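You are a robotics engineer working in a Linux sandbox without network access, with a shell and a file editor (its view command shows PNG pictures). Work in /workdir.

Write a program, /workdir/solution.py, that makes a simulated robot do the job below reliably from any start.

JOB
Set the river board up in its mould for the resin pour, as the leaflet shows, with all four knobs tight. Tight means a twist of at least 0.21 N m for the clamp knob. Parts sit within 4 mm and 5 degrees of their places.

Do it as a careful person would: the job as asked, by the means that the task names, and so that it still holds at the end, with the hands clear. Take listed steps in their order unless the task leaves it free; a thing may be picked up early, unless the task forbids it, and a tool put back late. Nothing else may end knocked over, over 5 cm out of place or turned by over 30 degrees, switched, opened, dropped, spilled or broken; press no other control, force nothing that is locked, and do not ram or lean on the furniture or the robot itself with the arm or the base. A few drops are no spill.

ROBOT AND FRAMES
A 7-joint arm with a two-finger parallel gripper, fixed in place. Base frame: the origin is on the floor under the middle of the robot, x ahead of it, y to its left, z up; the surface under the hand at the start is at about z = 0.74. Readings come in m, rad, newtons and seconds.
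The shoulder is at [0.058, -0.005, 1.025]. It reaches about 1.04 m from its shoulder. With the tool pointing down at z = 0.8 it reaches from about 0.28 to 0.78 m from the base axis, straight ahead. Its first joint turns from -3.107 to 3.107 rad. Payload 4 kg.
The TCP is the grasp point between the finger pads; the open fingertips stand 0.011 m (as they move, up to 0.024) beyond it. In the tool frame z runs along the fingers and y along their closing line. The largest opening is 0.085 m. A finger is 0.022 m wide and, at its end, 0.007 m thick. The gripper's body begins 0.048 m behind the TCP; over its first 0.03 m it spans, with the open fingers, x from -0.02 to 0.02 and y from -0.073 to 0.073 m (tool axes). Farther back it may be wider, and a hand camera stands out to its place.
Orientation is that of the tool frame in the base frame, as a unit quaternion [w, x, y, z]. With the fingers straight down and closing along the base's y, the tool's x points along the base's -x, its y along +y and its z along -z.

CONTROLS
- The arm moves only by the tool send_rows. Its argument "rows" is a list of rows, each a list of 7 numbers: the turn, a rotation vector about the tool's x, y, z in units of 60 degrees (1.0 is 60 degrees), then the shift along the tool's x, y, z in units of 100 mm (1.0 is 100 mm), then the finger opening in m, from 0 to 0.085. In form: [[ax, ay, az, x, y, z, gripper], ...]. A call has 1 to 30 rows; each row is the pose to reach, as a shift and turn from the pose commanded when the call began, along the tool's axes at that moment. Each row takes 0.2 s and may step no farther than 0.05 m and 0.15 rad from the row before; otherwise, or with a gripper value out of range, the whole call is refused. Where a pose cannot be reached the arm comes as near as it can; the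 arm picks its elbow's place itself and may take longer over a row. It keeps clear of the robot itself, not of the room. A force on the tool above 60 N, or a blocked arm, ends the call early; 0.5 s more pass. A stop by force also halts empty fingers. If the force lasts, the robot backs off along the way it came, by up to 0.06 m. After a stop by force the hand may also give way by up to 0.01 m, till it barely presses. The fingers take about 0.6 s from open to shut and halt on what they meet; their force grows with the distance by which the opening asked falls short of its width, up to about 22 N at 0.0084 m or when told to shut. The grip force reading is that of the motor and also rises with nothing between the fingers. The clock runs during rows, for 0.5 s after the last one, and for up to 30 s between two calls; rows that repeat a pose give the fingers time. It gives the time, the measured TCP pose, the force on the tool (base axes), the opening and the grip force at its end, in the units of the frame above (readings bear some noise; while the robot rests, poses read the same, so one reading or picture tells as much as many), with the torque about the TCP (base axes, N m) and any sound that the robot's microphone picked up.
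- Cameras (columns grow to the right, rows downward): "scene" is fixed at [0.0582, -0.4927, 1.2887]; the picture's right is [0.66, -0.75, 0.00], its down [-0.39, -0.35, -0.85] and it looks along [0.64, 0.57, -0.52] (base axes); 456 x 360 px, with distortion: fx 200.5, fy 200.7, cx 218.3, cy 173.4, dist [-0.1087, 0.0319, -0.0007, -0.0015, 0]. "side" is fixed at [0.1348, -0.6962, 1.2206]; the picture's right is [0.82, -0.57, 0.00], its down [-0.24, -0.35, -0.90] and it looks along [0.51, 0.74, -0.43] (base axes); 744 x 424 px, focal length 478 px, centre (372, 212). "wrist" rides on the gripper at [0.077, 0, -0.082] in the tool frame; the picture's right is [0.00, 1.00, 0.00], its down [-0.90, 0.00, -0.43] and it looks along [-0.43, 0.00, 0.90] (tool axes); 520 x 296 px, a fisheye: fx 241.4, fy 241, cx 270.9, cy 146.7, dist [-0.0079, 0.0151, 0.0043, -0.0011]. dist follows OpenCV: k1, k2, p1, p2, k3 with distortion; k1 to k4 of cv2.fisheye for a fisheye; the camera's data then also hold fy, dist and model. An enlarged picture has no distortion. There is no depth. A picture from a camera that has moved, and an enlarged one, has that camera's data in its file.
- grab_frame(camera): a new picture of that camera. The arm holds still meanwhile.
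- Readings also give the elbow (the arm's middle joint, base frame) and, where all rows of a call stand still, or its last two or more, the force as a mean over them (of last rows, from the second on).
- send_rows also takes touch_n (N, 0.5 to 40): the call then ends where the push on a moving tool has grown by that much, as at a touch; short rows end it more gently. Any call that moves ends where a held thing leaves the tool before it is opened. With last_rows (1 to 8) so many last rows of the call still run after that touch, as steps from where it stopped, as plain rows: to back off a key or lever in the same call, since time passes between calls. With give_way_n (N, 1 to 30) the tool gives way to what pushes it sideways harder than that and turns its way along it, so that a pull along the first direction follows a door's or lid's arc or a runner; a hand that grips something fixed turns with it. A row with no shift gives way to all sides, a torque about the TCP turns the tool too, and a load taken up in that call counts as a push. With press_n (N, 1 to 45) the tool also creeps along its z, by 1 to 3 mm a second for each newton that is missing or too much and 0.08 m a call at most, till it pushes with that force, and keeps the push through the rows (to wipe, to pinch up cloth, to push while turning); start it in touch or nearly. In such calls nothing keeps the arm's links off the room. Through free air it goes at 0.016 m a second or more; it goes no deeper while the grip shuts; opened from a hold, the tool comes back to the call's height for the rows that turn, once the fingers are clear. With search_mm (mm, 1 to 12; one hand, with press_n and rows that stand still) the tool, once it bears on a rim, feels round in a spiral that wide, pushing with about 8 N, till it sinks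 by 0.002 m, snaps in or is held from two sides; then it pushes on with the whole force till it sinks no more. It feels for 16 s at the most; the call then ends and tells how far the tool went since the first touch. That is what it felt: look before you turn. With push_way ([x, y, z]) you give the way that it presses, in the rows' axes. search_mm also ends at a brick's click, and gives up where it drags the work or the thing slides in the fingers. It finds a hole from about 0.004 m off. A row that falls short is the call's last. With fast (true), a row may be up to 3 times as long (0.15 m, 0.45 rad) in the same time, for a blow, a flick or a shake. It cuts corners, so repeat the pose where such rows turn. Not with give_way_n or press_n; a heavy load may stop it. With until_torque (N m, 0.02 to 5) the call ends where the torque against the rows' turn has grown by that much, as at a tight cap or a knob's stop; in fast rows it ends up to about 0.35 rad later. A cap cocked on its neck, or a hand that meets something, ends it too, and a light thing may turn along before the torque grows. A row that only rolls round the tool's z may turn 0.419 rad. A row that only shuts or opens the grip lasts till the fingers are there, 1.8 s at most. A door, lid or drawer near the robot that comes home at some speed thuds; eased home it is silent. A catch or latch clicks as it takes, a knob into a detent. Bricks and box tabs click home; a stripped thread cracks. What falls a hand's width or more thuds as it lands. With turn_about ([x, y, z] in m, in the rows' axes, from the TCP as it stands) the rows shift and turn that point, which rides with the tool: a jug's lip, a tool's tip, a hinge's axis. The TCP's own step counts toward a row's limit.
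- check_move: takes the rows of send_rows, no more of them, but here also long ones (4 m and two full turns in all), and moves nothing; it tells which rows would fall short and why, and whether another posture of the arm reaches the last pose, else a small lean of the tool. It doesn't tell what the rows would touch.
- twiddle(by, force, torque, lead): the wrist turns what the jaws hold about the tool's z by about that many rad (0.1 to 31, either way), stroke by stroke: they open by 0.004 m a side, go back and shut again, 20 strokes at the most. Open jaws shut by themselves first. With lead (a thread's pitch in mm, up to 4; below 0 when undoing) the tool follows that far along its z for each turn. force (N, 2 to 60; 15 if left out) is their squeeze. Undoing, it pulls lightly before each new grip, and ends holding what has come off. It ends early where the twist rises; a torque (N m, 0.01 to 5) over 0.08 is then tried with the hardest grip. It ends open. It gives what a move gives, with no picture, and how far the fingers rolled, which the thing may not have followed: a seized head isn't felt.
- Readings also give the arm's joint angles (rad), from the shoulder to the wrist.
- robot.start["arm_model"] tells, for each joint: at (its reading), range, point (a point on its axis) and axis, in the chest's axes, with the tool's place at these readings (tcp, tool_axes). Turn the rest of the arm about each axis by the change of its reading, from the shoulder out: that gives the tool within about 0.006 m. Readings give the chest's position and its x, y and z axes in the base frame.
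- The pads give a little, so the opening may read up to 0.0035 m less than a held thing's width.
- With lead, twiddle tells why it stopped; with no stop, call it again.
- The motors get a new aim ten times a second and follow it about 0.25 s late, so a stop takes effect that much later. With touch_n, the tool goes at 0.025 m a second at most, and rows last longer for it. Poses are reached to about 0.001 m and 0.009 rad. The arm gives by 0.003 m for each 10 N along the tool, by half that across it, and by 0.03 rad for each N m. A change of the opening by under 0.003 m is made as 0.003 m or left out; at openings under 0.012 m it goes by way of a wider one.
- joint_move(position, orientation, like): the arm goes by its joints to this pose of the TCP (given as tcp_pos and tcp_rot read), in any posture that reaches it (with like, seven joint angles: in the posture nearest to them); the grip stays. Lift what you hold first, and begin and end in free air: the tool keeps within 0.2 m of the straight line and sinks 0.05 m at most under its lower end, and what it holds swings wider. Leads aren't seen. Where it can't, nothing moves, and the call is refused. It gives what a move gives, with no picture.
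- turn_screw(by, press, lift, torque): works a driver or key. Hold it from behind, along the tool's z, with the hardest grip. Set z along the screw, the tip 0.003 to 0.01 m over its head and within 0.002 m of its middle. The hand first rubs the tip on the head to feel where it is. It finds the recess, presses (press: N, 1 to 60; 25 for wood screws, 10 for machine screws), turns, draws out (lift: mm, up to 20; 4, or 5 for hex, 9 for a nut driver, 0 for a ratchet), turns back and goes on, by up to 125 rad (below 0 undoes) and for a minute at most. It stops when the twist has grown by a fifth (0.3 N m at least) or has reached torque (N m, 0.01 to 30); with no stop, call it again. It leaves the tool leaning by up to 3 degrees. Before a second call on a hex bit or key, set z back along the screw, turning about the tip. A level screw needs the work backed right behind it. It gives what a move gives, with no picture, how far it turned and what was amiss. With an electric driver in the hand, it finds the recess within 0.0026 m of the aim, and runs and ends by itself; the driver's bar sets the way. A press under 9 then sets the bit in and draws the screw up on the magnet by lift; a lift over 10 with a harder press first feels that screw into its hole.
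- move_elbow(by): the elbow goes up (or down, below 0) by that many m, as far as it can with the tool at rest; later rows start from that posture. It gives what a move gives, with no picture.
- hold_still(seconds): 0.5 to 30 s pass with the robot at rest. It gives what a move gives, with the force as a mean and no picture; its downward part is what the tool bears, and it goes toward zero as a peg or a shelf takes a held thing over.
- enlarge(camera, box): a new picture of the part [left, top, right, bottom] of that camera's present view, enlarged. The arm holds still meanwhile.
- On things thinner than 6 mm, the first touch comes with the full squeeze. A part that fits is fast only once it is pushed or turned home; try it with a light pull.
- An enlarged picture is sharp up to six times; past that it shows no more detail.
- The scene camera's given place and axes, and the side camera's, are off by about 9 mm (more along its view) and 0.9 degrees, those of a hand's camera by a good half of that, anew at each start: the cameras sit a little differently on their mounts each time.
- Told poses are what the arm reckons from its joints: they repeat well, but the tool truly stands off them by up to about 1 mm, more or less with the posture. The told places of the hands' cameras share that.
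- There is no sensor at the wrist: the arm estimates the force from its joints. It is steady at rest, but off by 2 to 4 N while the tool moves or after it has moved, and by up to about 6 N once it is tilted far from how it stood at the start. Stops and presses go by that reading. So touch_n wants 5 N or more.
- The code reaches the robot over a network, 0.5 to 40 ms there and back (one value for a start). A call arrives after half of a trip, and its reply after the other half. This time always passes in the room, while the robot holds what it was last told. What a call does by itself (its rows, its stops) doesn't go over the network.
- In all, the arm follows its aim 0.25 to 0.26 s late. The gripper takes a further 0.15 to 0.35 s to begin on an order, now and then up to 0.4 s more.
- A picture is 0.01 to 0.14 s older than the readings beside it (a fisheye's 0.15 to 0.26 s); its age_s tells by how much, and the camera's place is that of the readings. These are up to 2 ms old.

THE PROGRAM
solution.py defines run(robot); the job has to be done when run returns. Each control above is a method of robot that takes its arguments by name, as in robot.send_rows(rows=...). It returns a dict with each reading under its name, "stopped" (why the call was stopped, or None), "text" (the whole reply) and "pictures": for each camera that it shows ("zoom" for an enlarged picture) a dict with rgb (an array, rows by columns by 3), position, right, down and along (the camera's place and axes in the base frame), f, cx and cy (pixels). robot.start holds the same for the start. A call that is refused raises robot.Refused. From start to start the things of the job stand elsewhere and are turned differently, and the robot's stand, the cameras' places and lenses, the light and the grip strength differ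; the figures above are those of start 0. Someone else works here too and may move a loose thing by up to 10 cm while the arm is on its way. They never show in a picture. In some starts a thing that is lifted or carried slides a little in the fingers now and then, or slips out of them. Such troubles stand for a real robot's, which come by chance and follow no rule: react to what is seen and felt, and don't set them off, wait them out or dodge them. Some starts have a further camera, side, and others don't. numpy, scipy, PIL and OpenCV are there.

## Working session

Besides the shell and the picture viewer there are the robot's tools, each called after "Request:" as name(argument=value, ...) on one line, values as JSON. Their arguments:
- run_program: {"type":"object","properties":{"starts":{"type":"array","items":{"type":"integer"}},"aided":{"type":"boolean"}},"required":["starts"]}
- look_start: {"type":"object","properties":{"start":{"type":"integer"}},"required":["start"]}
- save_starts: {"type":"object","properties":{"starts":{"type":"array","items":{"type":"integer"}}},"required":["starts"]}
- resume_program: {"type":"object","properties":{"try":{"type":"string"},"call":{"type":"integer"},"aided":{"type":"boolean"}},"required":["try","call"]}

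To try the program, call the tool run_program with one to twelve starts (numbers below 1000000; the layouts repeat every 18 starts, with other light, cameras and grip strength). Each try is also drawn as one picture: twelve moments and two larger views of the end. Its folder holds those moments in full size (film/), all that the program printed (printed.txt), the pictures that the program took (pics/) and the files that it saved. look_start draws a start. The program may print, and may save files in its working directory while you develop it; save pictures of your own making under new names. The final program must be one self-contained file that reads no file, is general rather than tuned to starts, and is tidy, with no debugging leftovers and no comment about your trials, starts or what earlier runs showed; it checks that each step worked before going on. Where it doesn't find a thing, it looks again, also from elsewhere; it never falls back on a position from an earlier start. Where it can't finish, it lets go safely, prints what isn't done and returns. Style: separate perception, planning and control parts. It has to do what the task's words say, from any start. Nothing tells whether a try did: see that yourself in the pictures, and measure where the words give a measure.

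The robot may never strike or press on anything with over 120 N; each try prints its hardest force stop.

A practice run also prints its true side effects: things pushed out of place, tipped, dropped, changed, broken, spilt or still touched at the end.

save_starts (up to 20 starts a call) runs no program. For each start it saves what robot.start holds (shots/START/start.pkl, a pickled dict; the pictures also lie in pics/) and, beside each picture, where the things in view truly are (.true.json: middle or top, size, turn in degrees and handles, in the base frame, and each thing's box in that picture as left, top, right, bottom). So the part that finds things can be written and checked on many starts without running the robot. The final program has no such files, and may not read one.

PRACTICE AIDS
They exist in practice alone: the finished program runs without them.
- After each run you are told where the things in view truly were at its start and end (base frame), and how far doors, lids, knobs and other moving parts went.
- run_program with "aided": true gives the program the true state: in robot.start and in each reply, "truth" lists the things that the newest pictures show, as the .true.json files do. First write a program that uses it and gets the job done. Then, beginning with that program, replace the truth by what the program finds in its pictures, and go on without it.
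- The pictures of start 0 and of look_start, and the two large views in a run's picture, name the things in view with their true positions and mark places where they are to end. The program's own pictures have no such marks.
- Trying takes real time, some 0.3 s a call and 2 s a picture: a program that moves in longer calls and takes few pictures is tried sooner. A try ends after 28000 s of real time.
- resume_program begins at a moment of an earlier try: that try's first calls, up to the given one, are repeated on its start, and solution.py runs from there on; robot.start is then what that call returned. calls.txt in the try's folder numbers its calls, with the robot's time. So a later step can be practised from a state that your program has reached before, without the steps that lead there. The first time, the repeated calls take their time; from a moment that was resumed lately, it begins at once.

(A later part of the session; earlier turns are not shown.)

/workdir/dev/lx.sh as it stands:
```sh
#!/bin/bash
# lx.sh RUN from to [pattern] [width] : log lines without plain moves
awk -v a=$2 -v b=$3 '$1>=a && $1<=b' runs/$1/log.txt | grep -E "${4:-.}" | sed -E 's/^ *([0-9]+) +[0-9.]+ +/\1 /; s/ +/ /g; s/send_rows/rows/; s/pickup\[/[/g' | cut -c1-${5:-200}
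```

Request:
run_program(starts=[1012,1998,2088,3017,3014,3009,3019,3020,3038,3039,3022,3053])

```text
start 1012: the program ran to its end; ended at 2171 s after 785 calls; force stops 0; side effects: none; picture: runs/033_start1012/film.png
truly, at the start (base frame, m): mould base middle [0.53, 0.18, 0.785], turned -90.0 degrees; long mould wall middle [0.513, 0.611, 0.768], turned -2.0 degrees; short mould wall middle [0.58, -0.138, 0.768], turned -90.0 degrees; hold-down bar middle [0.56, -0.028, 0.756], turned -90.0 degrees; long mould wall middle [0.511, 0.562, 0.768], turned -2.0 degrees; short mould wall middle [0.58, -0.193, 0.768], turned -90.0 degrees; hold-down bar middle [0.56, -0.083, 0.756], turned -90.0 degrees; dark wood slab middle [0.509, 0.501, 0.758], turned -2.0 degrees; pale wood slab middle [0.506, 0.406, 0.758], turned -2.0 degrees; bow-tie key middle [0.384, 0.023, 0.76], turned 3.0 degrees; bow-tie key middle [0.389, -0.083, 0.763], turned -90.0 degrees; bow-tie key middle [0.389, -0.138, 0.763], turned -90.0 degrees; pressure pad middle [0.643, -0.231, 0.758], turned 46.0 degrees; pressure pad middle [0.585, -0.252, 0.758], turned -90.0 degrees; pressure pad middle [0.53, -0.252, 0.758], turned -90.0 degrees; pressure pad middle [0.475, -0.252, 0.758], turned -90.0 degrees
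truly, at the end (base frame, m): mould base middle [0.53, 0.18, 0.785], turned -90.0 degrees; long mould wall middle [0.61, 0.18, 0.78], turned 90.0 degrees; short mould wall middle [0.53, 0.049, 0.78], turned -90.0 degrees; hold-down bar middle [0.529, 0.275, 0.808], turned -90.0 degrees; long mould wall middle [0.45, 0.179, 0.78], turned -90.0 degrees; short mould wall middle [0.53, 0.311, 0.78], turned -90.0 degrees; hold-down bar middle [0.53, 0.085, 0.808], turned -90.0 degrees; dark wood slab middle [0.487, 0.18, 0.77], turned -90.0 degrees; pale wood slab middle [0.573, 0.179, 0.77], turned -90.0 degrees; bow-tie key middle [0.536, 0.131, 0.775], turned -91.0 degrees; bow-tie key middle [0.533, 0.179, 0.775], turned -90.0 degrees; bow-tie key middle [0.527, 0.227, 0.775], turned -90.0 degrees; pressure pad middle [0.484, 0.274, 0.79], turned 43.0 degrees; pressure pad middle [0.578, 0.085, 0.79], turned -71.0 degrees; pressure pad middle [0.579, 0.275, 0.79], turned -55.0 degrees; pressure pad middle [0.483, 0.085, 0.79], turned -57.0 degrees
Setback: the knob isn't where it was.
The board is set up and its knobs are tight.
placed 19 clock 2170 real 4715 cpu 317

start 1998: the program ran to its end; ended at 2013 s after 699 calls; force stops 0; side effects: none; picture: runs/033_start1998/film.png
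truly, at the start (base frame, m): mould base middle [0.651, 0.084, 0.785], turned -91.0 degrees; long mould wall middle [0.61, 0.515, 0.768], turned -1.0 degrees; short mould wall middle [0.68, -0.238, 0.768], turned -90.0 degrees; hold-down bar middle [0.66, -0.128, 0.756], turned -90.0 degrees; long mould wall middle [0.609, 0.466, 0.768], turned -1.0 degrees; short mould wall middle [0.68, -0.293, 0.768], turned -90.0 degrees; hold-down bar middle [0.66, -0.183, 0.756], turned -90.0 degrees; dark wood slab middle [0.607, 0.404, 0.758], turned -1.0 degrees; pale wood slab middle [0.605, 0.31, 0.758], turned -1.0 degrees; bow-tie key middle [0.489, -0.128, 0.763], turned -90.0 degrees; bow-tie key middle [0.489, -0.183, 0.763], turned -90.0 degrees; bow-tie key middle [0.489, -0.238, 0.763], turned -90.0 degrees; pressure pad middle [0.745, -0.328, 0.758], turned 8.0 degrees; pressure pad middle [0.685, -0.352, 0.758], turned -90.0 degrees; pressure pad middle [0.63, -0.352, 0.758], turned -90.0 degrees; pressure pad middle [0.575, -0.352, 0.758], turned -90.0 degrees
truly, at the end (base frame, m): mould base middle [0.651, 0.084, 0.785], turned -91.0 degrees; long mould wall middle [0.572, 0.086, 0.78], turned -91.0 degrees; short mould wall middle [0.654, 0.215, 0.78], turned -91.0 degrees; hold-down bar middle [0.65, -0.01, 0.808], turned -91.0 degrees; long mould wall middle [0.731, 0.083, 0.78], turned 89.0 degrees; short mould wall middle [0.649, -0.047, 0.78], turned -91.0 degrees; hold-down bar middle [0.653, 0.179, 0.808], turned -92.0 degrees; dark wood slab middle [0.608, 0.086, 0.77], turned -91.0 degrees; pale wood slab middle [0.694, 0.084, 0.77], turned -91.0 degrees; bow-tie key middle [0.657, 0.037, 0.775], turned -91.0 degrees; bow-tie key middle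 [0.654, 0.084, 0.775], turned -91.0 degrees; bow-tie key middle [0.65, 0.133, 0.775], turned -91.0 degrees; pressure pad middle [0.702, 0.178, 0.79], turned 62.0 degrees; pressure pad middle [0.606, 0.181, 0.79], turned -56.0 degrees; pressure pad middle [0.696, -0.012, 0.79], turned -65.0 degrees; pressure pad middle [0.601, -0.01, 0.79], turned -64.0 degrees
The board is set up and its knobs are tight.
placed 19 clock 2013 real 4236 cpu 162

start 2088: the program ran to its end; ended at 2062 s after 721 calls; force stops 0; side effects: none; picture: runs/033_start2088/film.png
truly, at the start (base frame, m): mould base middle [0.651, 0.084, 0.785], turned -91.0 degrees; long mould wall middle [0.61, 0.514, 0.768], turned -1.0 degrees; short mould wall middle [0.68, -0.238, 0.768], turned -90.0 degrees; hold-down bar middle [0.66, -0.128, 0.756], turned -90.0 degrees; long mould wall middle [0.609, 0.465, 0.768], turned -1.0 degrees; short mould wall middle [0.68, -0.293, 0.768], turned -90.0 degrees; hold-down bar middle [0.66, -0.183, 0.756], turned -90.0 degrees; dark wood slab middle [0.607, 0.404, 0.758], turned -1.0 degrees; pale wood slab middle [0.605, 0.309, 0.758], turned -1.0 degrees; bow-tie key middle [0.489, -0.128, 0.763], turned -90.0 degrees; bow-tie key middle [0.489, -0.183, 0.763], turned -90.0 degrees; bow-tie key middle [0.489, -0.238, 0.763], turned -90.0 degrees; pressure pad middle [0.745, -0.328, 0.758], turned 8.0 degrees; pressure pad middle [0.685, -0.352, 0.758], turned -90.0 degrees; pressure pad middle [0.63, -0.352, 0.758], turned -90.0 degrees; pressure pad middle [0.575, -0.352, 0.758], turned -90.0 degrees
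truly, at the end (base frame, m): mould base middle [0.651, 0.084, 0.785], turned -91.0 degrees; long mould wall middle [0.572, 0.086, 0.78], turned -91.0 degrees; short mould wall middle [0.654, 0.216, 0.78], turned -91.0 degrees; hold-down bar middle [0.654, 0.18, 0.808], turned -91.0 degrees; long mould wall middle [0.731, 0.083, 0.78], turned 89.0 degrees; short mould wall middle [0.65, -0.046, 0.78], turned -91.0 degrees; hold-down bar middle [0.65, -0.01, 0.808], turned -91.0 degrees; dark wood slab middle [0.608, 0.087, 0.77], turned -91.0 degrees; pale wood slab middle [0.694, 0.084, 0.77], turned -91.0 degrees; bow-tie key middle [0.654, 0.085, 0.775], turned -91.0 degrees; bow-tie key middle [0.65, 0.133, 0.775], turned -92.0 degrees; bow-tie key middle [0.657, 0.038, 0.775], turned -92.0 degrees; pressure pad middle [0.698, -0.012, 0.79], turned 13.0 degrees; pressure pad middle [0.607, 0.181, 0.79], turned -48.0 degrees; pressure pad middle [0.701, 0.179, 0.79], turned -63.0 degrees; pressure pad middle [0.603, -0.008, 0.79], turned -63.0 degrees
Setback: the knob isn't where it was.
The board is set up and its knobs are tight.
placed 19 clock 2062 real 4418 cpu 207

start 3017: the program ran to its end; ended at 2045 s after 745 calls; force stops 0; side effects: none; picture: runs/033_start3017/film.png
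truly, at the start (base frame, m): mould base middle [0.48, 0.13, 0.785], turned -90.0 degrees; long mould wall middle [0.458, 0.561, 0.768], turned -3.0 degrees; short mould wall middle [0.656, -0.214, 0.76], turned -168.0 degrees; hold-down bar middle [0.51, -0.078, 0.756], turned -90.0 degrees; long mould wall middle [0.456, 0.512, 0.768], turned -3.0 degrees; short mould wall middle [0.53, -0.243, 0.768], turned -90.0 degrees; hold-down bar middle [0.51, -0.133, 0.756], turned -90.0 degrees; dark wood slab middle [0.42, 0.46, 0.758], turned 179.0 degrees; pale wood slab middle [0.448, 0.356, 0.758], turned -3.0 degrees; bow-tie key middle [0.318, -0.041, 0.761], turned 45.0 degrees; bow-tie key middle [0.339, -0.133, 0.763], turned -90.0 degrees; bow-tie key middle [0.382, -0.177, 0.763], turned 86.0 degrees; pressure pad middle [0.588, -0.287, 0.758], turned 10.0 degrees; pressure pad middle [0.542, -0.306, 0.758], turned -42.0 degrees; pressure pad middle [0.48, -0.302, 0.758], turned -90.0 degrees; pressure pad middle [0.425, -0.302, 0.758], turned -90.0 degrees
truly, at the end (base frame, m): mould base middle [0.479, 0.13, 0.785], turned -90.0 degrees; long mould wall middle [0.399, 0.131, 0.78], turned -90.0 degrees; short mould wall middle [0.48, 0.0, 0.78], turned -90.0 degrees; hold-down bar middle [0.479, 0.226, 0.808], turned -90.0 degrees; long mould wall middle [0.559, 0.131, 0.78], turned 90.0 degrees; short mould wall middle [0.479, 0.262, 0.78], turned -90.0 degrees; hold-down bar middle [0.48, 0.036, 0.808], turned -90.0 degrees; dark wood slab middle [0.436, 0.132, 0.77], turned -90.0 degrees; pale wood slab middle [0.522, 0.132, 0.77], turned -90.0 degrees; bow-tie key middle [0.475, 0.18, 0.775], turned 90.0 degrees; bow-tie key middle [0.482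, 0.132, 0.775], turned -90.0 degrees; bow-tie key middle [0.486, 0.084, 0.775], turned 90.0 degrees; pressure pad middle [0.432, 0.037, 0.79], turned 44.0 degrees; pressure pad middle [0.527, 0.226, 0.79], turned -6.0 degrees; pressure pad middle [0.432, 0.226, 0.79], turned -61.0 degrees; pressure pad middle [0.528, 0.036, 0.79], turned -55.0 degrees
Setback: the knob isn't where it was.
The board is set up and its knobs are tight.
placed 19 clock 2045 real 4365 cpu 164

start 3014: the program ran to its end; ended at 751 s after 326 calls; force stops 0; side effects: none; picture: runs/033_start3014/film.png
truly, at the start (base frame, m): mould base middle [0.58, 0.18, 0.785], turned -90.0 degrees; long mould wall middle [0.554, 0.607, 0.768], turned -2.0 degrees; short mould wall middle [0.63, -0.138, 0.768], turned -90.0 degrees; hold-down bar middle [0.61, -0.028, 0.756], turned -90.0 degrees; long mould wall middle [0.553, 0.558, 0.768], turned -2.0 degrees; short mould wall middle [0.63, -0.193, 0.768], turned -90.0 degrees; hold-down bar middle [0.61, -0.083, 0.756], turned -90.0 degrees; dark wood slab middle [0.551, 0.497, 0.758], turned -2.0 degrees; pale wood slab middle [0.548, 0.402, 0.758], turned -2.0 degrees; bow-tie key middle [0.398, 0.054, 0.755], turned -67.0 degrees; bow-tie key middle [0.439, -0.083, 0.763], turned -90.0 degrees; bow-tie key middle [0.468, -0.172, 0.763], turned 179.0 degrees; pressure pad middle [0.683, -0.245, 0.758], turned -65.0 degrees; pressure pad middle [0.477, -0.301, 0.752], turned 2.0 degrees; pressure pad middle [0.618, -0.245, 0.758], turned -9.0 degrees; pressure pad middle [0.521, -0.299, 0.752], turned 180.0 degrees
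truly, at the end (base frame, m): mould base middle [0.579, 0.169, 0.798], turned -65.0 degrees; long mould wall middle [0.751, 0.169, 0.771], turned 93.0 degrees; short mould wall middle [0.63, -0.138, 0.768], turned -90.0 degrees; hold-down bar middle [0.611, -0.028, 0.756], turned -90.0 degrees; long mould wall middle [0.507, 0.136, 0.792], turned -66.0 degrees; short mould wall middle [0.63, -0.193, 0.768], turned -90.0 degrees; hold-down bar middle [0.61, -0.083, 0.756], turned -90.0 degrees; dark wood slab middle [0.551, 0.497, 0.758], turned -2.0 degrees; pale wood slab middle [0.548, 0.402, 0.758], turned -2.0 degrees; bow-tie key middle [0.474, 0.016, 0.755], turned -102.0 degrees; bow-tie key middle [0.439, -0.083, 0.763], turned -90.0 degrees; bow-tie key middle [0.468, -0.172, 0.763], turned 179.0 degrees; pressure pad middle [0.683, -0.245, 0.758], turned -65.0 degrees; pressure pad middle [0.477, -0.301, 0.752], turned 2.0 degrees; pressure pad middle [0.618, -0.245, 0.758], turned -9.0 degrees; pressure pad middle [0.521, -0.299, 0.752], turned 180.0 degrees
Setback: the long wall slipped out of the fingers.
Setback: the long wall didn't go in.
Setback: there is no way to look at that place.
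Setback: there is no way to look at that place.
Setback: there is no way to look at that place.
Setback: the long wall isn't where it was.
Setback: there is no way to take the long wall.
Setback: there is no way to take the long wall.
Setback: there is no way to take the long wall.
Setback: there is no way to take the long wall.
Setback: there is no way to take the long wall.
Setback: there is no way to take the long wall.
Setback: there is no way to take the long wall.
Setback: there is no way to take the long wall.
Not done: placing 1 of the long walls; placing 2 of the short walls; placing 2 of the slabs; placing 3 of the keys; placing 4 of the pads; placing 2 of the bars; placing 4 of the knobs; tightening all four knobs.
placed 1 clock 751 real 1689 cpu 300

start 3009: the program ran to its end; ended at 1963 s after 710 calls; force stops 0; side effects: none; picture: runs/033_start3009/film.png
truly, at the start (base frame, m): mould base middle [0.564, 0.131, 0.785], turned -88.0 degrees; long mould wall middle [0.5, 0.562, 0.768], turned 0.0 degrees; short mould wall middle [0.58, -0.188, 0.768], turned -90.0 degrees; hold-down bar middle [0.56, -0.078, 0.756], turned -90.0 degrees; long mould wall middle [0.5, 0.513, 0.768], turned 0.0 degrees; short mould wall middle [0.58, -0.243, 0.768], turned -90.0 degrees; hold-down bar middle [0.56, -0.133, 0.756], turned -90.0 degrees; dark wood slab middle [0.5, 0.452, 0.758], turned 0.0 degrees; pale wood slab middle [0.5, 0.357, 0.758], turned 0.0 degrees; bow-tie key middle [0.388, 0.013, 0.755], turned 111.0 degrees; bow-tie key middle [0.389, -0.133, 0.763], turned -90.0 degrees; bow-tie key middle [0.338, -0.179, 0.763], turned 89.0 degrees; pressure pad middle [0.675, -0.294, 0.754], turned 30.0 degrees;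 pressure pad middle [0.585, -0.302, 0.758], turned -90.0 degrees; pressure pad middle [0.502, -0.348, 0.752], turned -2.0 degrees; pressure pad middle [0.624, -0.306, 0.758], turned -74.0 degrees
truly, at the end (base frame, m): mould base middle [0.564, 0.13, 0.785], turned -88.0 degrees; long mould wall middle [0.643, 0.133, 0.78], turned 92.0 degrees; short mould wall middle [0.569, -0.001, 0.78], turned -88.0 degrees; hold-down bar middle [0.56, 0.225, 0.808], turned -88.0 degrees; long mould wall middle [0.484, 0.126, 0.78], turned -88.0 degrees; short mould wall middle [0.557, 0.261, 0.78], turned -88.0 degrees; hold-down bar middle [0.568, 0.035, 0.808], turned -88.0 degrees; dark wood slab middle [0.521, 0.128, 0.77], turned -88.0 degrees; pale wood slab middle [0.606, 0.132, 0.77], turned -88.0 degrees; bow-tie key middle [0.558, 0.178, 0.775], turned 93.0 degrees; bow-tie key middle [0.566, 0.13, 0.775], turned -87.0 degrees; bow-tie key middle [0.572, 0.082, 0.775], turned 93.0 degrees; pressure pad middle [0.521, 0.033, 0.79], turned -134.0 degrees; pressure pad middle [0.616, 0.038, 0.79], turned -55.0 degrees; pressure pad middle [0.513, 0.223, 0.79], turned -179.0 degrees; pressure pad middle [0.608, 0.227, 0.79], turned -46.0 degrees
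The board is set up and its knobs are tight.
placed 19 clock 1963 real 4316 cpu 168

start 3019: the program ran to its end; ended at 2175 s after 824 calls; force stops 0; side effects: none; picture: runs/033_start3019/film.png
truly, at the start (base frame, m): mould base middle [0.438, 0.23, 0.785], turned -89.0 degrees; long mould wall middle [0.433, 0.712, 0.749], turned 179.0 degrees; short mould wall middle [0.48, -0.088, 0.768], turned -90.0 degrees; hold-down bar middle [0.46, 0.022, 0.756], turned -90.0 degrees; long mould wall middle [0.487, 0.62, 0.768], turned -179.0 degrees; short mould wall middle [0.48, -0.143, 0.768], turned -90.0 degrees; hold-down bar middle [0.46, -0.033, 0.756], turned -90.0 degrees; dark wood slab middle [0.398, 0.558, 0.758], turned -1.0 degrees; pale wood slab middle [0.396, 0.463, 0.758], turned -1.0 degrees; bow-tie key middle [0.289, 0.022, 0.763], turned -90.0 degrees; bow-tie key middle [0.289, -0.033, 0.763], turned -90.0 degrees; bow-tie key middle [0.341, -0.087, 0.763], turned 84.0 degrees; pressure pad middle [0.558, -0.219, 0.758], turned 71.0 degrees; pressure pad middle [0.496, -0.188, 0.758], turned 139.0 degrees; pressure pad middle [0.43, -0.202, 0.758], turned -90.0 degrees; pressure pad middle [0.364, -0.249, 0.752], turned -4.0 degrees
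truly, at the end (base frame, m): mould base middle [0.438, 0.23, 0.785], turned -89.0 degrees; long mould wall middle [0.358, 0.229, 0.78], turned -89.0 degrees; short mould wall middle [0.44, 0.098, 0.78], turned -89.0 degrees; hold-down bar middle [0.438, 0.325, 0.808], turned -89.0 degrees; long mould wall middle [0.518, 0.23, 0.78], turned 91.0 degrees; short mould wall middle [0.437, 0.361, 0.78], turned -89.0 degrees; hold-down bar middle [0.439, 0.135, 0.808], turned -90.0 degrees; dark wood slab middle [0.395, 0.23, 0.77], turned -89.0 degrees; pale wood slab middle [0.481, 0.23, 0.77], turned -89.0 degrees; bow-tie key middle [0.435, 0.278, 0.775], turned -90.0 degrees; bow-tie key middle [0.441, 0.23, 0.775], turned -90.0 degrees; bow-tie key middle [0.445, 0.182, 0.775], turned 90.0 degrees; pressure pad middle [0.392, 0.135, 0.79], turned 97.0 degrees; pressure pad middle [0.487, 0.135, 0.79], turned 163.0 degrees; pressure pad middle [0.485, 0.326, 0.79], turned -59.0 degrees; pressure pad middle [0.39, 0.324, 0.79], turned -107.0 degrees
Setback: the short wall slipped out of the fingers.
The board is set up and its knobs are tight.
placed 19 clock 2175 real 4684 cpu 210

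start 3020: the program ran to its end; ended at 1944 s after 689 calls; force stops 0; side effects: none; picture: runs/033_start3020/film.png
truly, at the start (base frame, m): mould base middle [0.501, 0.086, 0.785], turned 0.0 degrees; long mould wall middle [0.484, 0.507, 0.768], turned -2.0 degrees; short mould wall middle [0.796, -0.202, 0.76], turned -153.0 degrees; hold-down bar middle [0.56, -0.128, 0.756], turned -90.0 degrees; long mould wall middle [0.482, 0.458, 0.768], turned -2.0 degrees; short mould wall middle [0.58, -0.293, 0.768], turned -90.0 degrees; hold-down bar middle [0.56, -0.183, 0.756], turned -90.0 degrees; dark wood slab middle [0.479, 0.397, 0.758], turned -2.0 degrees; pale wood slab middle [0.475, 0.302, 0.758], turned -2.0 degrees; bow-tie key middle [0.389, -0.128, 0.763], turned -90.0 degrees; bow-tie key middle [0.342, -0.288, 0.763], turned 84.0 degrees; bow-tie key middle [0.389, -0.238, 0.763], turned -90.0 degrees; pressure pad middle [0.663, -0.372, 0.758], turned -88.0 degrees; pressure pad middle [0.585, -0.352, 0.758], turned -90.0 degrees; pressure pad middle [0.54, -0.373, 0.758], turned -121.0 degrees; pressure pad middle [0.475, -0.352, 0.758], turned -90.0 degrees
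truly, at the end (base frame, m): mould base middle [0.501, 0.086, 0.785], turned 0.0 degrees; long mould wall middle [0.501, 0.165, 0.78], turned -180.0 degrees; short mould wall middle [0.632, 0.087, 0.78], turned 0.0 degrees; hold-down bar middle [0.596, 0.086, 0.808], turned 0.0 degrees; long mould wall middle [0.5, 0.006, 0.78], turned 0.0 degrees; short mould wall middle [0.369, 0.086, 0.78], turned 0.0 degrees; hold-down bar middle [0.406, 0.085, 0.808], turned 0.0 degrees; dark wood slab middle [0.5, 0.043, 0.77], turned 0.0 degrees; pale wood slab middle [0.5, 0.129, 0.77], turned 0.0 degrees; bow-tie key middle [0.5, 0.089, 0.775], turned 0.0 degrees; bow-tie key middle [0.548, 0.093, 0.775], turned 179.0 degrees; bow-tie key middle [0.452, 0.082, 0.775], turned 0.0 degrees; pressure pad middle [0.405, 0.038, 0.79], turned 38.0 degrees; pressure pad middle [0.596, 0.039, 0.79], turned 35.0 degrees; pressure pad middle [0.596, 0.134, 0.79], turned 9.0 degrees; pressure pad middle [0.405, 0.133, 0.79], turned 47.0 degrees
The board is set up and its knobs are tight.
placed 19 clock 1944 real 4056 cpu 144

start 3038: the program ran to its end; ended at 1929 s after 672 calls; force stops 0; side effects: none; picture: runs/033_start3038/film.png
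truly, at the start (base frame, m): mould base middle [0.501, 0.085, 0.785], turned 0.0 degrees; long mould wall middle [0.484, 0.507, 0.768], turned -2.0 degrees; short mould wall middle [0.796, -0.203, 0.76], turned -153.0 degrees; hold-down bar middle [0.56, -0.128, 0.756], turned -90.0 degrees; long mould wall middle [0.482, 0.458, 0.768], turned -2.0 degrees; short mould wall middle [0.58, -0.293, 0.768], turned -90.0 degrees; hold-down bar middle [0.56, -0.183, 0.756], turned -90.0 degrees; dark wood slab middle [0.48, 0.396, 0.758], turned -2.0 degrees; pale wood slab middle [0.476, 0.302, 0.758], turned -2.0 degrees; bow-tie key middle [0.389, -0.128, 0.763], turned -90.0 degrees; bow-tie key middle [0.342, -0.288, 0.763], turned 84.0 degrees; bow-tie key middle [0.389, -0.238, 0.763], turned -90.0 degrees; pressure pad middle [0.663, -0.372, 0.758], turned -88.0 degrees; pressure pad middle [0.585, -0.352, 0.758], turned -90.0 degrees; pressure pad middle [0.54, -0.373, 0.758], turned -121.0 degrees; pressure pad middle [0.475, -0.352, 0.758], turned -90.0 degrees
truly, at the end (base frame, m): mould base middle [0.501, 0.085, 0.785], turned 0.0 degrees; long mould wall middle [0.5, 0.165, 0.78], turned -180.0 degrees; short mould wall middle [0.631, 0.086, 0.78], turned 0.0 degrees; hold-down bar middle [0.406, 0.084, 0.808], turned 0.0 degrees; long mould wall middle [0.501, 0.006, 0.78], turned 0.0 degrees; short mould wall middle [0.369, 0.084, 0.78], turned 0.0 degrees; hold-down bar middle [0.595, 0.086, 0.808], turned 0.0 degrees; dark wood slab middle [0.5, 0.042, 0.77], turned 0.0 degrees; pale wood slab middle [0.5, 0.128, 0.77], turned 0.0 degrees; bow-tie key middle [0.5, 0.088, 0.775], turned 0.0 degrees; bow-tie key middle [0.452, 0.082, 0.775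], turned 179.0 degrees; bow-tie key middle [0.548, 0.092, 0.775], turned -1.0 degrees; pressure pad middle [0.595, 0.133, 0.79], turned 43.0 degrees; pressure pad middle [0.595, 0.038, 0.79], turned 40.0 degrees; pressure pad middle [0.405, 0.132, 0.79], turned 0.0 degrees; pressure pad middle [0.405, 0.037, 0.79], turned 17.0 degrees
The board is set up and its knobs are tight.
placed 19 clock 1929 real 4190 cpu 194

start 3039: the program ran to its end; ended at 1877 s after 669 calls; force stops 0; side effects: none; picture: runs/033_start3039/film.png
truly, at the start (base frame, m): mould base middle [0.532, 0.077, 0.785], turned -91.0 degrees; long mould wall middle [0.59, 0.514, 0.768], turned -11.0 degrees; short mould wall middle [0.619, -0.259, 0.768], turned 76.0 degrees; hold-down bar middle [0.56, -0.137, 0.756], turned -91.0 degrees; long mould wall middle [0.504, 0.473, 0.768], turned -5.0 degrees; short mould wall middle [0.576, -0.302, 0.768], turned -91.0 degrees; hold-down bar middle [0.559, -0.192, 0.756], turned -91.0 degrees; dark wood slab middle [0.499, 0.412, 0.758], turned -5.0 degrees; pale wood slab middle [0.505, 0.317, 0.758], turned -4.0 degrees; bow-tie key middle [0.355, -0.057, 0.755], turned -101.0 degrees; bow-tie key middle [0.388, -0.188, 0.763], turned -91.0 degrees; bow-tie key middle [0.386, -0.243, 0.763], turned -91.0 degrees; pressure pad middle [0.628, -0.342, 0.758], turned -168.0 degrees; pressure pad middle [0.579, -0.362, 0.758], turned -91.0 degrees; pressure pad middle [0.537, -0.346, 0.758], turned -126.0 degrees; pressure pad middle [0.47, -0.328, 0.758], turned -136.0 degrees
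truly, at the end (base frame, m): mould base middle [0.532, 0.077, 0.785], turned -91.0 degrees; long mould wall middle [0.452, 0.078, 0.78], turned -91.0 degrees; short mould wall middle [0.531, -0.054, 0.78], turned 90.0 degrees; hold-down bar middle [0.53, -0.019, 0.808], turned -91.0 degrees; long mould wall middle [0.611, 0.077, 0.78], turned 89.0 degrees; short mould wall middle [0.532, 0.208, 0.78], turned -90.0 degrees; hold-down bar middle [0.532, 0.172, 0.808], turned -91.0 degrees; dark wood slab middle [0.488, 0.078, 0.77], turned -91.0 degrees; pale wood slab middle [0.575, 0.077, 0.77], turned -91.0 degrees; bow-tie key middle [0.535, 0.077, 0.775], turned -91.0 degrees; bow-tie key middle [0.538, 0.029, 0.775], turned -91.0 degrees; bow-tie key middle [0.528, 0.125, 0.775], turned -91.0 degrees; pressure pad middle [0.581, 0.171, 0.79], turned -163.0 degrees; pressure pad middle [0.578, -0.018, 0.79], turned -55.0 degrees; pressure pad middle [0.486, 0.174, 0.79], turned -61.0 degrees; pressure pad middle [0.483, -0.017, 0.79], turned -100.0 degrees
The board is set up and its knobs are tight.
placed 19 clock 1876 real 4108 cpu 146

start 3022: the program ran to its end; ended at 3039 s after 1507 calls; force stops 0; side effects: none; picture: runs/033_start3022/film.png
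truly, at the start (base frame, m): mould base middle [0.58, 0.23, 0.785], turned -90.0 degrees; long mould wall middle [0.573, 0.694, 0.766], turned -16.0 degrees; short mould wall middle [0.829, -0.102, 0.76], turned -17.0 degrees; hold-down bar middle [0.61, 0.022, 0.756], turned -90.0 degrees; long mould wall middle [0.55, 0.613, 0.768], turned 0.0 degrees; short mould wall middle [0.63, -0.143, 0.768], turned -90.0 degrees; hold-down bar middle [0.61, -0.033, 0.756], turned -90.0 degrees; dark wood slab middle [0.55, 0.552, 0.758], turned 0.0 degrees; pale wood slab middle [0.55, 0.457, 0.758], turned 0.0 degrees; bow-tie key middle [0.426, 0.084, 0.759], turned -171.0 degrees; bow-tie key middle [0.439, -0.033, 0.763], turned -90.0 degrees; bow-tie key middle [0.478, -0.078, 0.763], turned 99.0 degrees; pressure pad middle [0.724, -0.196, 0.754], turned 153.0 degrees; pressure pad middle [0.635, -0.202, 0.758], turned -90.0 degrees; pressure pad middle [0.58, -0.202, 0.758], turned -90.0 degrees; pressure pad middle [0.534, -0.193, 0.758], turned 82.0 degrees
truly, at the end (base frame, m): mould base middle [0.58, 0.23, 0.785], turned -90.0 degrees; long mould wall middle [0.659, 0.231, 0.78], turned 90.0 degrees; short mould wall middle [0.579, 0.1, 0.78], turned 90.0 degrees; hold-down bar middle [0.61, 0.022, 0.756], turned -90.0 degrees; long mould wall middle [0.5, 0.231, 0.78], turned -90.0 degrees; short mould wall middle [0.58, 0.362, 0.78], turned -90.0 degrees; hold-down bar middle [0.613, -0.022, 0.756], turned -90.0 degrees; dark wood slab middle [0.539, 0.309, 0.799], turned -88.0 degrees; pale wood slab middle [0.62, -0.125, 0.766], turned 132.0 degrees; bow-tie key middle [0.606, 0.333, 0.775], turned -93.0 degrees; bow-tie key middle [0.563, 0.315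, 0.775], turned -111.0 degrees; bow-tie key middle [0.588, 0.178, 0.775], turned -84.0 degrees; pressure pad middle [0.66, -0.1, 0.758], turned 43.0 degrees; pressure pad middle [0.624, -0.212, 0.758], turned -92.0 degrees; pressure pad middle [0.627, 0.135, 0.77], turned -95.0 degrees; pressure pad middle [0.573, -0.107, 0.788], turned 72.0 degrees
Setback: the key doesn't sit fast in its place.
Setback: the key isn't where it was.
Setback: the key isn't where it was.
Setback: the key isn't where it was.
Setback: the key didn't go in.
Setback: the key didn't go in.
Setback: the key didn't go in.
Setback: the key didn't go in.
Setback: the fingers met something on their way to the key.
Setback: the key doesn't sit fast in its place.
Setback: the key didn't go in.
Setback: the key slipped out of the fingers.
Setback: the key doesn't sit fast in its place.
Setback: the key isn't where it was.
Setback: the key didn't go in.
Setback: the pad didn't go in.
Setback: the pad didn't go in.
Setback: the pad didn't go in.
Setback: the fingers met something on their way to the pad.
Setback: the fingers met something on their way to the pad.
Setback: the pad didn't go in.
Setback: the arm couldn't get there.
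Setback: the arm couldn't get there.
Setback: the arm couldn't get there.
Setback: the arm couldn't get there.
Setback: the arm couldn't get there.
Setback: the arm couldn't get there.
Setback: the arm couldn't get there.
Setback: the arm couldn't get there.
Not done: placing 3 of the pads; placing 2 of the bars; placing 4 of the knobs; tightening all four knobs.
placed 10 clock 3039 real 5961 cpu 438

start 3053: the program ran to its end; ended at 1985 s after 723 calls; force stops 0; side effects: none; picture: runs/033_start3053/film.png
truly, at the start (base frame, m): mould base middle [0.48, 0.13, 0.785], turned -90.0 degrees; long mould wall middle [0.458, 0.561, 0.768], turned -3.0 degrees; short mould wall middle [0.656, -0.214, 0.76], turned -168.0 degrees; hold-down bar middle [0.51, -0.078, 0.756], turned -90.0 degrees; long mould wall middle [0.456, 0.512, 0.768], turned -3.0 degrees; short mould wall middle [0.53, -0.243, 0.768], turned -90.0 degrees; hold-down bar middle [0.51, -0.133, 0.756], turned -90.0 degrees; dark wood slab middle [0.42, 0.46, 0.758], turned 179.0 degrees; pale wood slab middle [0.448, 0.356, 0.758], turned -3.0 degrees; bow-tie key middle [0.318, -0.041, 0.761], turned 45.0 degrees; bow-tie key middle [0.339, -0.133, 0.763], turned -90.0 degrees; bow-tie key middle [0.382, -0.177, 0.763], turned 86.0 degrees; pressure pad middle [0.588, -0.287, 0.758], turned 10.0 degrees; pressure pad middle [0.542, -0.306, 0.758], turned -42.0 degrees; pressure pad middle [0.48, -0.302, 0.758], turned -90.0 degrees; pressure pad middle [0.425, -0.302, 0.758], turned -90.0 degrees
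truly, at the end (base frame, m): mould base middle [0.48, 0.13, 0.785], turned -90.0 degrees; long mould wall middle [0.559, 0.131, 0.78], turned 90.0 degrees; short mould wall middle [0.481, -0.001, 0.78], turned -90.0 degrees; hold-down bar middle [0.479, 0.226, 0.808], turned -90.0 degrees; long mould wall middle [0.4, 0.13, 0.78], turned -90.0 degrees; short mould wall middle [0.481, 0.262, 0.78], turned -90.0 degrees; hold-down bar middle [0.48, 0.035, 0.808], turned -90.0 degrees; dark wood slab middle [0.436, 0.131, 0.77], turned -90.0 degrees; pale wood slab middle [0.523, 0.132, 0.77], turned -90.0 degrees; bow-tie key middle [0.486, 0.083, 0.775], turned 91.0 degrees; bow-tie key middle [0.483, 0.131, 0.775], turned -89.0 degrees; bow-tie key middle [0.477, 0.179, 0.775], turned 91.0 degrees; pressure pad middle [0.433, 0.035, 0.79], turned 44.0 degrees; pressure pad middle [0.528, 0.225, 0.79], turned -16.0 degrees; pressure pad middle [0.433, 0.225, 0.79], turned -50.0 degrees; pressure pad middle [0.529, 0.036, 0.79], turned -46.0 degrees
The board is set up and its knobs are tight.
placed 19 clock 1985 real 4169 cpu 155
```

```bash
cd /workdir; bash dev/lx.sh 033_start3014 55 200 '' 215 | grep -vE "move_elbow" | awk 'NR<=95'
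```

```text
55 . rows 4 (658.4 126.5 848.8 | 90.3 -11.0 179.1) w28.3 F [-1.7 1.6 -0.6] q [-0.3 1.2 1. 1.4] 
55 > look_at_mould [0] 
56 . rows 13 (512.7 196.7 984.4 | 19.2 -12.1 -180.0) w28.3 F [-0.4 1.6 -1.4] q [ 0.1 1.7 0.9 -0. ] 
59 . rows 3 (540.3 120.9 984.1 | 19.4 -12.0 -179.8) w28.3 F [-2. 2.1 1. ] q [0.1 1.7 0.9 0.2] 
61 < find_at slot long wall[ 0. 79.] -> long wall(659.6 179.3 780.3 | 90.0 0.0 -0.0)q0.77 
61 > fill [slot long wall[ 0. -79.]] 
61 > inspect [long wall(554.0 557.7 768.4 | -1.8 0.1 -0.0)q0.80 0] 
62 . rows 13 (485.6 539.9 987.4 | 48.4 -12.2 -180.0) w28.3 F [-0.8 1.8 -1.2] q [-0. 0.8 1.3 -0.1] 
65 . rows 2 (544.9 487.5 988.0 | 48.6 -12.3 -179.8) w28.3 F [-1.6 1.8 -1.6] q [-0. 0.8 1.3 0.1] 
67 review [v64 v67] long wall(553.4 557.5 768.9 | -1.8 -0.0 -0.2)q0.73 gone [] 0.8s
67 < transfer long wall(553.4 557.5 768.9 | -1.8 -0.0 -0.2)q0.73 -> transfer[[(-5.0 0.0 18.6 | 180.0 15.0 180.0) w18.0 b26 o40.0 c1.34] goal(501.3 180.0 779.9 | -90.1 -0.0 0.0) o28.0 c1.35] 
67 > pick [long wall(553.4 557.5 768.9 | -1.8 -0.0 -0.2)q0.73 [(-5.0 0.0 18.6 | 180.0 15.0 180.0) w18.0 b26 o40.0 c1.34] [v64 v67]] 
68 . rows 1 (545.5 487.0 987.7 | 48.4 -12.3 -179.9) w40.4 F [-0.3 1.6 -1.5] q [-0. 0.8 1.3 0.1] 
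69 . rows 20 (544.4 526.7 906.7 | 117.9 2.4 168.6) w40.4 F [-1.3 1. -0.9] q [-0.2 0.7 1.3 1.1] 
70 . rows 17 (535.3 558.4 837.3 | 178.0 14.9 179.7) w40.4 F [-0.5 1.5 0. ] q [-0.3 0.7 1.2 2. ] 
73 . rows 1 (540.0 559.5 822.9 | 178.3 15.1 -178.8) w40.4 F [-0.5 2.4 0. ] q [-0.3 0.6 1.3 2. ] 
74 . rows 9 {'touch_n': 8} (548.9 558.1 789.4 | 178.3 15.1 -178.8) w40.4 F [-1.4 0.8 0.8] q [-0.3 0.6 1.2 2. ] 
75 . rows 1 (548.8 558.0 789.6 | 178.3 15.1 -178.8) w18.0 F [-0.8 0.4 1. ] q [-0.3 0.6 1.2 2. ] 
76 . rows 5 (549.0 558.1 840.7 | 178.3 15.1 -178.8) w18.0 F [ 0.6 1.1 -2.1] q [-0.3 0.5 1.3 2. ] 
76 > insert [slot long wall[ 0. -79.] transfer[[(-5.0 0.0 18.6 | 180.0 15.0 180.0) w18.0 b26 o40.0 c1.34] goal(501.3 180.0 779.9 | -90.1 -0.0 0.0) o28.0 c1.35]] 
77 . rows 20 (551.6 230.5 913.7 | 101.6 13.8 -179.6) w18.0 F [-1. 0.8 -1.1] q [-0.1 1.3 1.3 1.1] 
78 . rows 3 (530.8 184.2 895.4 | 90.0 14.8 -179.8) w18.0 F [-0.8 0.7 -2.4] q [0. 1.4 1.2 1. ] 
80 < in_hand -> long wall(2.5 0.0 24.7 | 180.0 -14.8 -180.0)q0.85 
80 moved 1.9 0.0 4.1 -0.0 -0.2 -0.0 0.85
81 . rows 1 (502.6 183.7 888.0 | 90.1 14.8 179.8) w18.0 F [-0.8 -0.3 -2.2] q [0. 1.5 1.1 0.9] 
81 > lower [(502.3 184.2 804.6 | 89.8 14.8 -180.0) 0.0710] 
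82 . rows 2 (502.7 183.8 878.9 | 90.1 14.9 -179.9) w18.0 F [-0.7 0.5 -1.1] q [0. 1.5 1.1 0.9] 
83 . rows 20 {'touch_n': 10} (502.3 185.0 868.1 | 89.9 14.5 179.8) w18.0 F [-2.2 2.6 -2.8] q [-0. 1.5 1.1 0.9] stopped in row 7: TOUCH 
83 < lower -> 0.0635 
84 . rows 2 {'press_n': 10, 'search_mm': 3} (501.2 185.6 855.3 | 90.3 15.8 179.5) w18.0 F [-0.5 0.8 2.6] q [0. 1.6 1.1 0.9] stopped in row 2: it sank and bears again, or is held from two sides; the commanded pose is
86 < in_hand -> long wall(2.1 0.1 24.2 | -179.8 -12.4 -180.0)q0.92 
86 moved -0.3 0.1 -0.5 0.0 -2.5 0.2 0.92
87 . rows 3 (499.3 184.2 878.1 | 91.1 16.1 -179.0) w18.4 F [ 1.1 1.1 -20.4] q [-0. 1.5 1.1 0.9] 
88 . rows 1 (529.0 186.0 903.8 | 90.3 12.2 -179.6) w21.1 F [ -7.9 3.9 -14.2] q [-0. 1.4 1.2 1. ] 
89 . rows 2 {'touch_n': 15} (528.5 183.2 925.6 | 90.5 12.3 -178.2) w22.3 F [-8.9 -0.7 -9.2] q [-0. 1.4 1.3 1. ] stopped in row 2: TOUCH 
90 . rows 1 (536.4 182.4 895.8 | 89.5 12.6 179.5) w19.2 F [ -0.9 -1.6 -16.5] q [-0. 1.4 1.2 1. ] 
90 > unwind [] 
91 . rows 6 {'touch_n': 15} (538.3 183.0 983.0 | 88.9 12.1 177.0) w0.0 F [-1.1 0.6 1. ] q [-0. 1.3 1.3 1. ] stopped in row 3: the held thing left the tool; the commanded pose is now the measured one 
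92 . joint_move 0 (477.2 159.4 1119.9 | 21.3 0.0 180.0) w0.0 F [ 0.3 1.5 -1.5] q [0. 1.2 1.6 0. ] 
93 . rows 16 (532.5 183.5 898.7 | 90.2 12.4 179.9) w0.0 F [-0.3 1.3 -0.4] q [-0.2 1.4 1.2 0.9] 
93 ! insert the long wall slipped out of the fingers
93 ! fill the long wall slipped out of the fingers
93 > recover [] 
94 . rows 2 {'touch_n': 15} (532.7 183.6 949.7 | 90.0 12.3 179.9) w0.0 F [-0.9 0.2 -0.9] q [-0.2 1.3 1.3 0.9] 
95 . rows 1 (532.1 183.3 949.3 | 90.0 12.3 180.0) w85.2 F [-0.7 -0.3 -0.6] q [-0.2 1.3 1.3 0.9] 
96 . rows 12 (460.0 206.0 994.7 | 21.3 -11.8 180.0) w85.2 F [-0.1 0.7 -0.7] q [-0. 1.8 0.9 -0.1] 
99 . rows 3 (496.3 112.2 994.9 | 21.3 -11.9 -179.9) w85.2 F [-1. 2.8 0.9] q [0. 1.8 0.9 0.2] 
101 < search long wall -> [long wall(616.3 184.9 783.5 | 86.7 -0.0 9.2)q0.73] 2.7s
101 > look_at_mould [] 
102 . rows 3 (513.4 198.6 984.4 | 19.6 -11.9 -180.0) w85.2 F [-1.5 1.8 0.1] q [ 0. 1.6 0.9 -0.1] 
105 . rows 2 (539.7 122.3 984.5 | 19.6 -11.9 -179.8) w85.2 F [-1.1 2.4 0.2] q [0. 1.6 0.9 0.1] 
107 > fill [slot long wall[ 0. -79.]] 
107 > inspect [long wall(616.3 184.9 783.5 | 86.7 -0.0 9.2)q0.73 0] 
108 . rows 2 (548.1 203.7 1001.9 | 18.5 -11.7 179.9) w85.2 F [ 0. 1.8 -0.1] q [ 0. 1.5 1. -0.1] 
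111 . rows 2 (574.0 128.1 1001.4 | 18.5 -11.8 -179.7) w85.2 F [ 0.1 3.3 -0.3] q [0. 1.5 1. 0.1] 
113 < search key -> [] 11.5s
113 review [v110 v113] long wall(616.1 185.2 783.6 | 86.7 0.2 9.5)q0.68 gone [key(400.9 53.2 754.9 | 16.1 -0.0 -0.0)q0.02] 13.6s
113 < transfer long wall(616.1 185.2 783.6 | 86.7 0.2 9.5)q0.68 -> transfer[[(-0.0 0.0 19.3 | 180.0 0.0 180.0) w18.0 b25 o27.0 c0.39] goal(502.3 180.3 780.0 | -90.1 -0.0 0.0) o28.0 c0.41] 
113 > pick [long wall(616.1 185.2 783.6 | 86.7 0.2 9.5)q0.68 [(-0.0 0.0 19.3 | 180.0 0.0 180.0) w18.0 b25 o27.0 c0.39] [v110 v113]] 
114 . rows 1 (574.1 128.3 1001.5 | 18.5 -11.8 -179.9) w26.8 F [ 0. 3.2 -0.1] q [0. 1.5 1. 0.1] 
115 . rows 19 (628.1 184.4 852.1 | -93.1 -0.3 170.6) w26.8 F [-0.3 1.6 0.8] q [ 0.4 0.9 1.4 -1.7] 
118 . rows 1 (625.5 185.0 833.6 | -93.1 0.2 170.1) w26.8 F [-0.6 2.8 0.7] q [ 0.4 1. 1.4 -1.7] 
119 . rows 9 {'touch_n': 8} (619.5 184.9 801.1 | -93.1 0.1 170.3) w26.8 F [ 0.2 1.7 -0.6] q [ 0.4 1. 1.3 -1.7] 
120 . rows 1 (619.5 184.8 801.0 | -93.1 0.1 170.3) w18.0 F [ 0. 1.2 -0.9] q [ 0.4 1. 1.3 -1.7] 
121 . rows 4 (618.6 185.0 833.5 | -93.8 -0.9 171.5) w19.9 F [ -1.5 2.5 -19.6] q [ 0.4 1. 1.3 -1.7] 
121 > insert [slot long wall[ 0. -79.] transfer[[(-0.0 0.0 19.3 | 180.0 0.0 180.0) w18.0 b25 o27.0 c0.39] goal(502.3 180.3 780.0 | -90.1 -0.0 0.0) o28.0 c0.41]] 
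122 . rows 20 (565.3 180.7 972.8 | 37.9 2.6 -177.3) w19.2 F [-0.5 1.4 -3. ] q [-0.1 1.2 1.4 0.3] 
123 . rows 2 {'touch_n': 15} (564.6 181.2 1023.2 | 37.8 2.6 -177.3) w19.2 F [-1.9 1.4 -3. ] q [-0.1 1.1 1.5 0.3] 
124 . rows 9 (532.1 180.8 893.9 | 89.8 -0.2 -180.0) w19.2 F [ 0.2 1.1 -2.5] q [-0.3 1.5 1. 1.1] 
126 < in_hand -> long wall(0.0 0.5 39.0 | -178.8 -5.4 179.8)q0.64 2.4s
126 moved 0.2 0.5 20.1 0.1 5.4 1.1 0.64
127 . rows 1 (501.5 184.1 903.2 | 90.8 5.3 179.8) w19.2 F [ 0.1 1.5 -1.6] q [-0.2 1.6 1.1 1. ] 
127 > lower [(501.7 183.9 818.9 | 91.0 5.4 180.0) 0.0710] 
128 . rows 2 (500.8 184.5 893.9 | 90.9 5.2 179.9) w19.2 F [-0.5 0.7 -1.3] q [-0.2 1.6 1. 1. ] 
129 . rows 2 (501.4 183.7 894.2 | 90.8 5.2 179.7) w19.2 F [ 0. 1.2 -0.9] q [-0.2 1.6 1. 1. ] 
130 . rows 20 {'touch_n': 10} (502.0 185.1 868.7 | 90.8 5.6 179.8) w18.7 F [0.3 1.5 0.8] q [-0.2 1.6 1. 0.9] stopped in row 10: TOUCH 
130 < lower -> 0.0498 
131 . rows 2 {'press_n': 10, 'search_mm': 3} (502.6 187.8 868.3 | 91.8 5.4 -180.0) w18.4 F [-3.1 0.9 5.4] q [-0.2 1.6 1. 0.9] clock: 280.4 | tcp_pos: [0.5026, 0.1878, 0.8683] | tcp_rot: [0.034, 0.695, 0.717, -0.033]
133 < in_hand -> long wall(-2.0 0.2 38.2 | -179.7 -0.2 179.9)q0.77 
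133 moved -2.0 -0.3 -0.9 -0.0 -5.2 -0.9 0.77
134 . rows 3 (502.7 187.2 897.6 | 91.0 5.4 -179.9) w18.4 F [-0.4 1.9 -2. ] q [-0.2 1.6 1.1 1. ] 
135 . rows 1 (532.6 181.3 913.7 | 89.4 0.2 179.8) w18.4 F [-1.3 -0.3 -2.4] q [-0.3 1.5 1.1 1. ] 
137 < in_hand -> long wall(-2.0 0.2 38.1 | -179.7 -0.2 179.9)q0.78 
137 moved 0.0 -0.0 -0.1 0.0 0.0 -0.0 0.78
138 . rows 1 (502.1 182.0 902.0 | 89.4 0.2 179.8) w18.4 F [ 0.6 -0.4 -1.5] q [-0.3 1.6 1. 1. ] 
138 > lower [(502.0 182.4 818.1 | 90.1 0.2 179.9) 0.0710] 
139 . rows 2 (501.3 181.9 892.9 | 89.4 0.2 179.9) w18.4 F [-0.6 1.1 -1.1] q [-0.3 1.6 1. 1. ] 
140 . rows 2 (502.3 182.7 893.3 | 89.8 0.2 179.8) w18.4 F [-1.9 0.7 -3.2] q [-0.3 1.6 1. 1. ] 
141 . rows 20 {'touch_n': 10} (502.8 182.5 868.0 | 89.8 0.6 179.7) w18.4 F [ 0.1 1.3 -2. ] q [-0.3 1.7 0.9 1. ] stopped in row 10: TOUCH 
141 < lower -> 0.0499 
142 . rows 2 {'press_n': 10, 'search_mm': 3} (500.9 182.8 867.3 | 88.9 0.2 179.6) w18.0 F [ 0.1 -1.2 5.4] q [-0.3 1.7 0.9 1. ] clock: 308.3 | tcp_pos: [0.5009, 0.1828, 0.8673] | tcp_rot: [0.004, 0.714, 0.7, 0.001] |
144 < in_hand -> long wall(-3.9 0.0 38.3 | 180.0 5.3 179.9)q0.93 
144 moved -1.9 -0.2 0.1 -0.0 -5.5 -0.3 0.93
145 . rows 3 (499.5 183.7 896.7 | 88.1 0.1 -179.9) w18.0 F [-0.6 1. -2.8] q [-0.3 1.6 1. 1. ] 
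146 . rows 1 (530.7 180.9 912.4 | 88.6 -5.7 -179.7) w18.0 F [-1.1 1.7 -3.3] q [-0.3 1.5 1. 1.1] 
```

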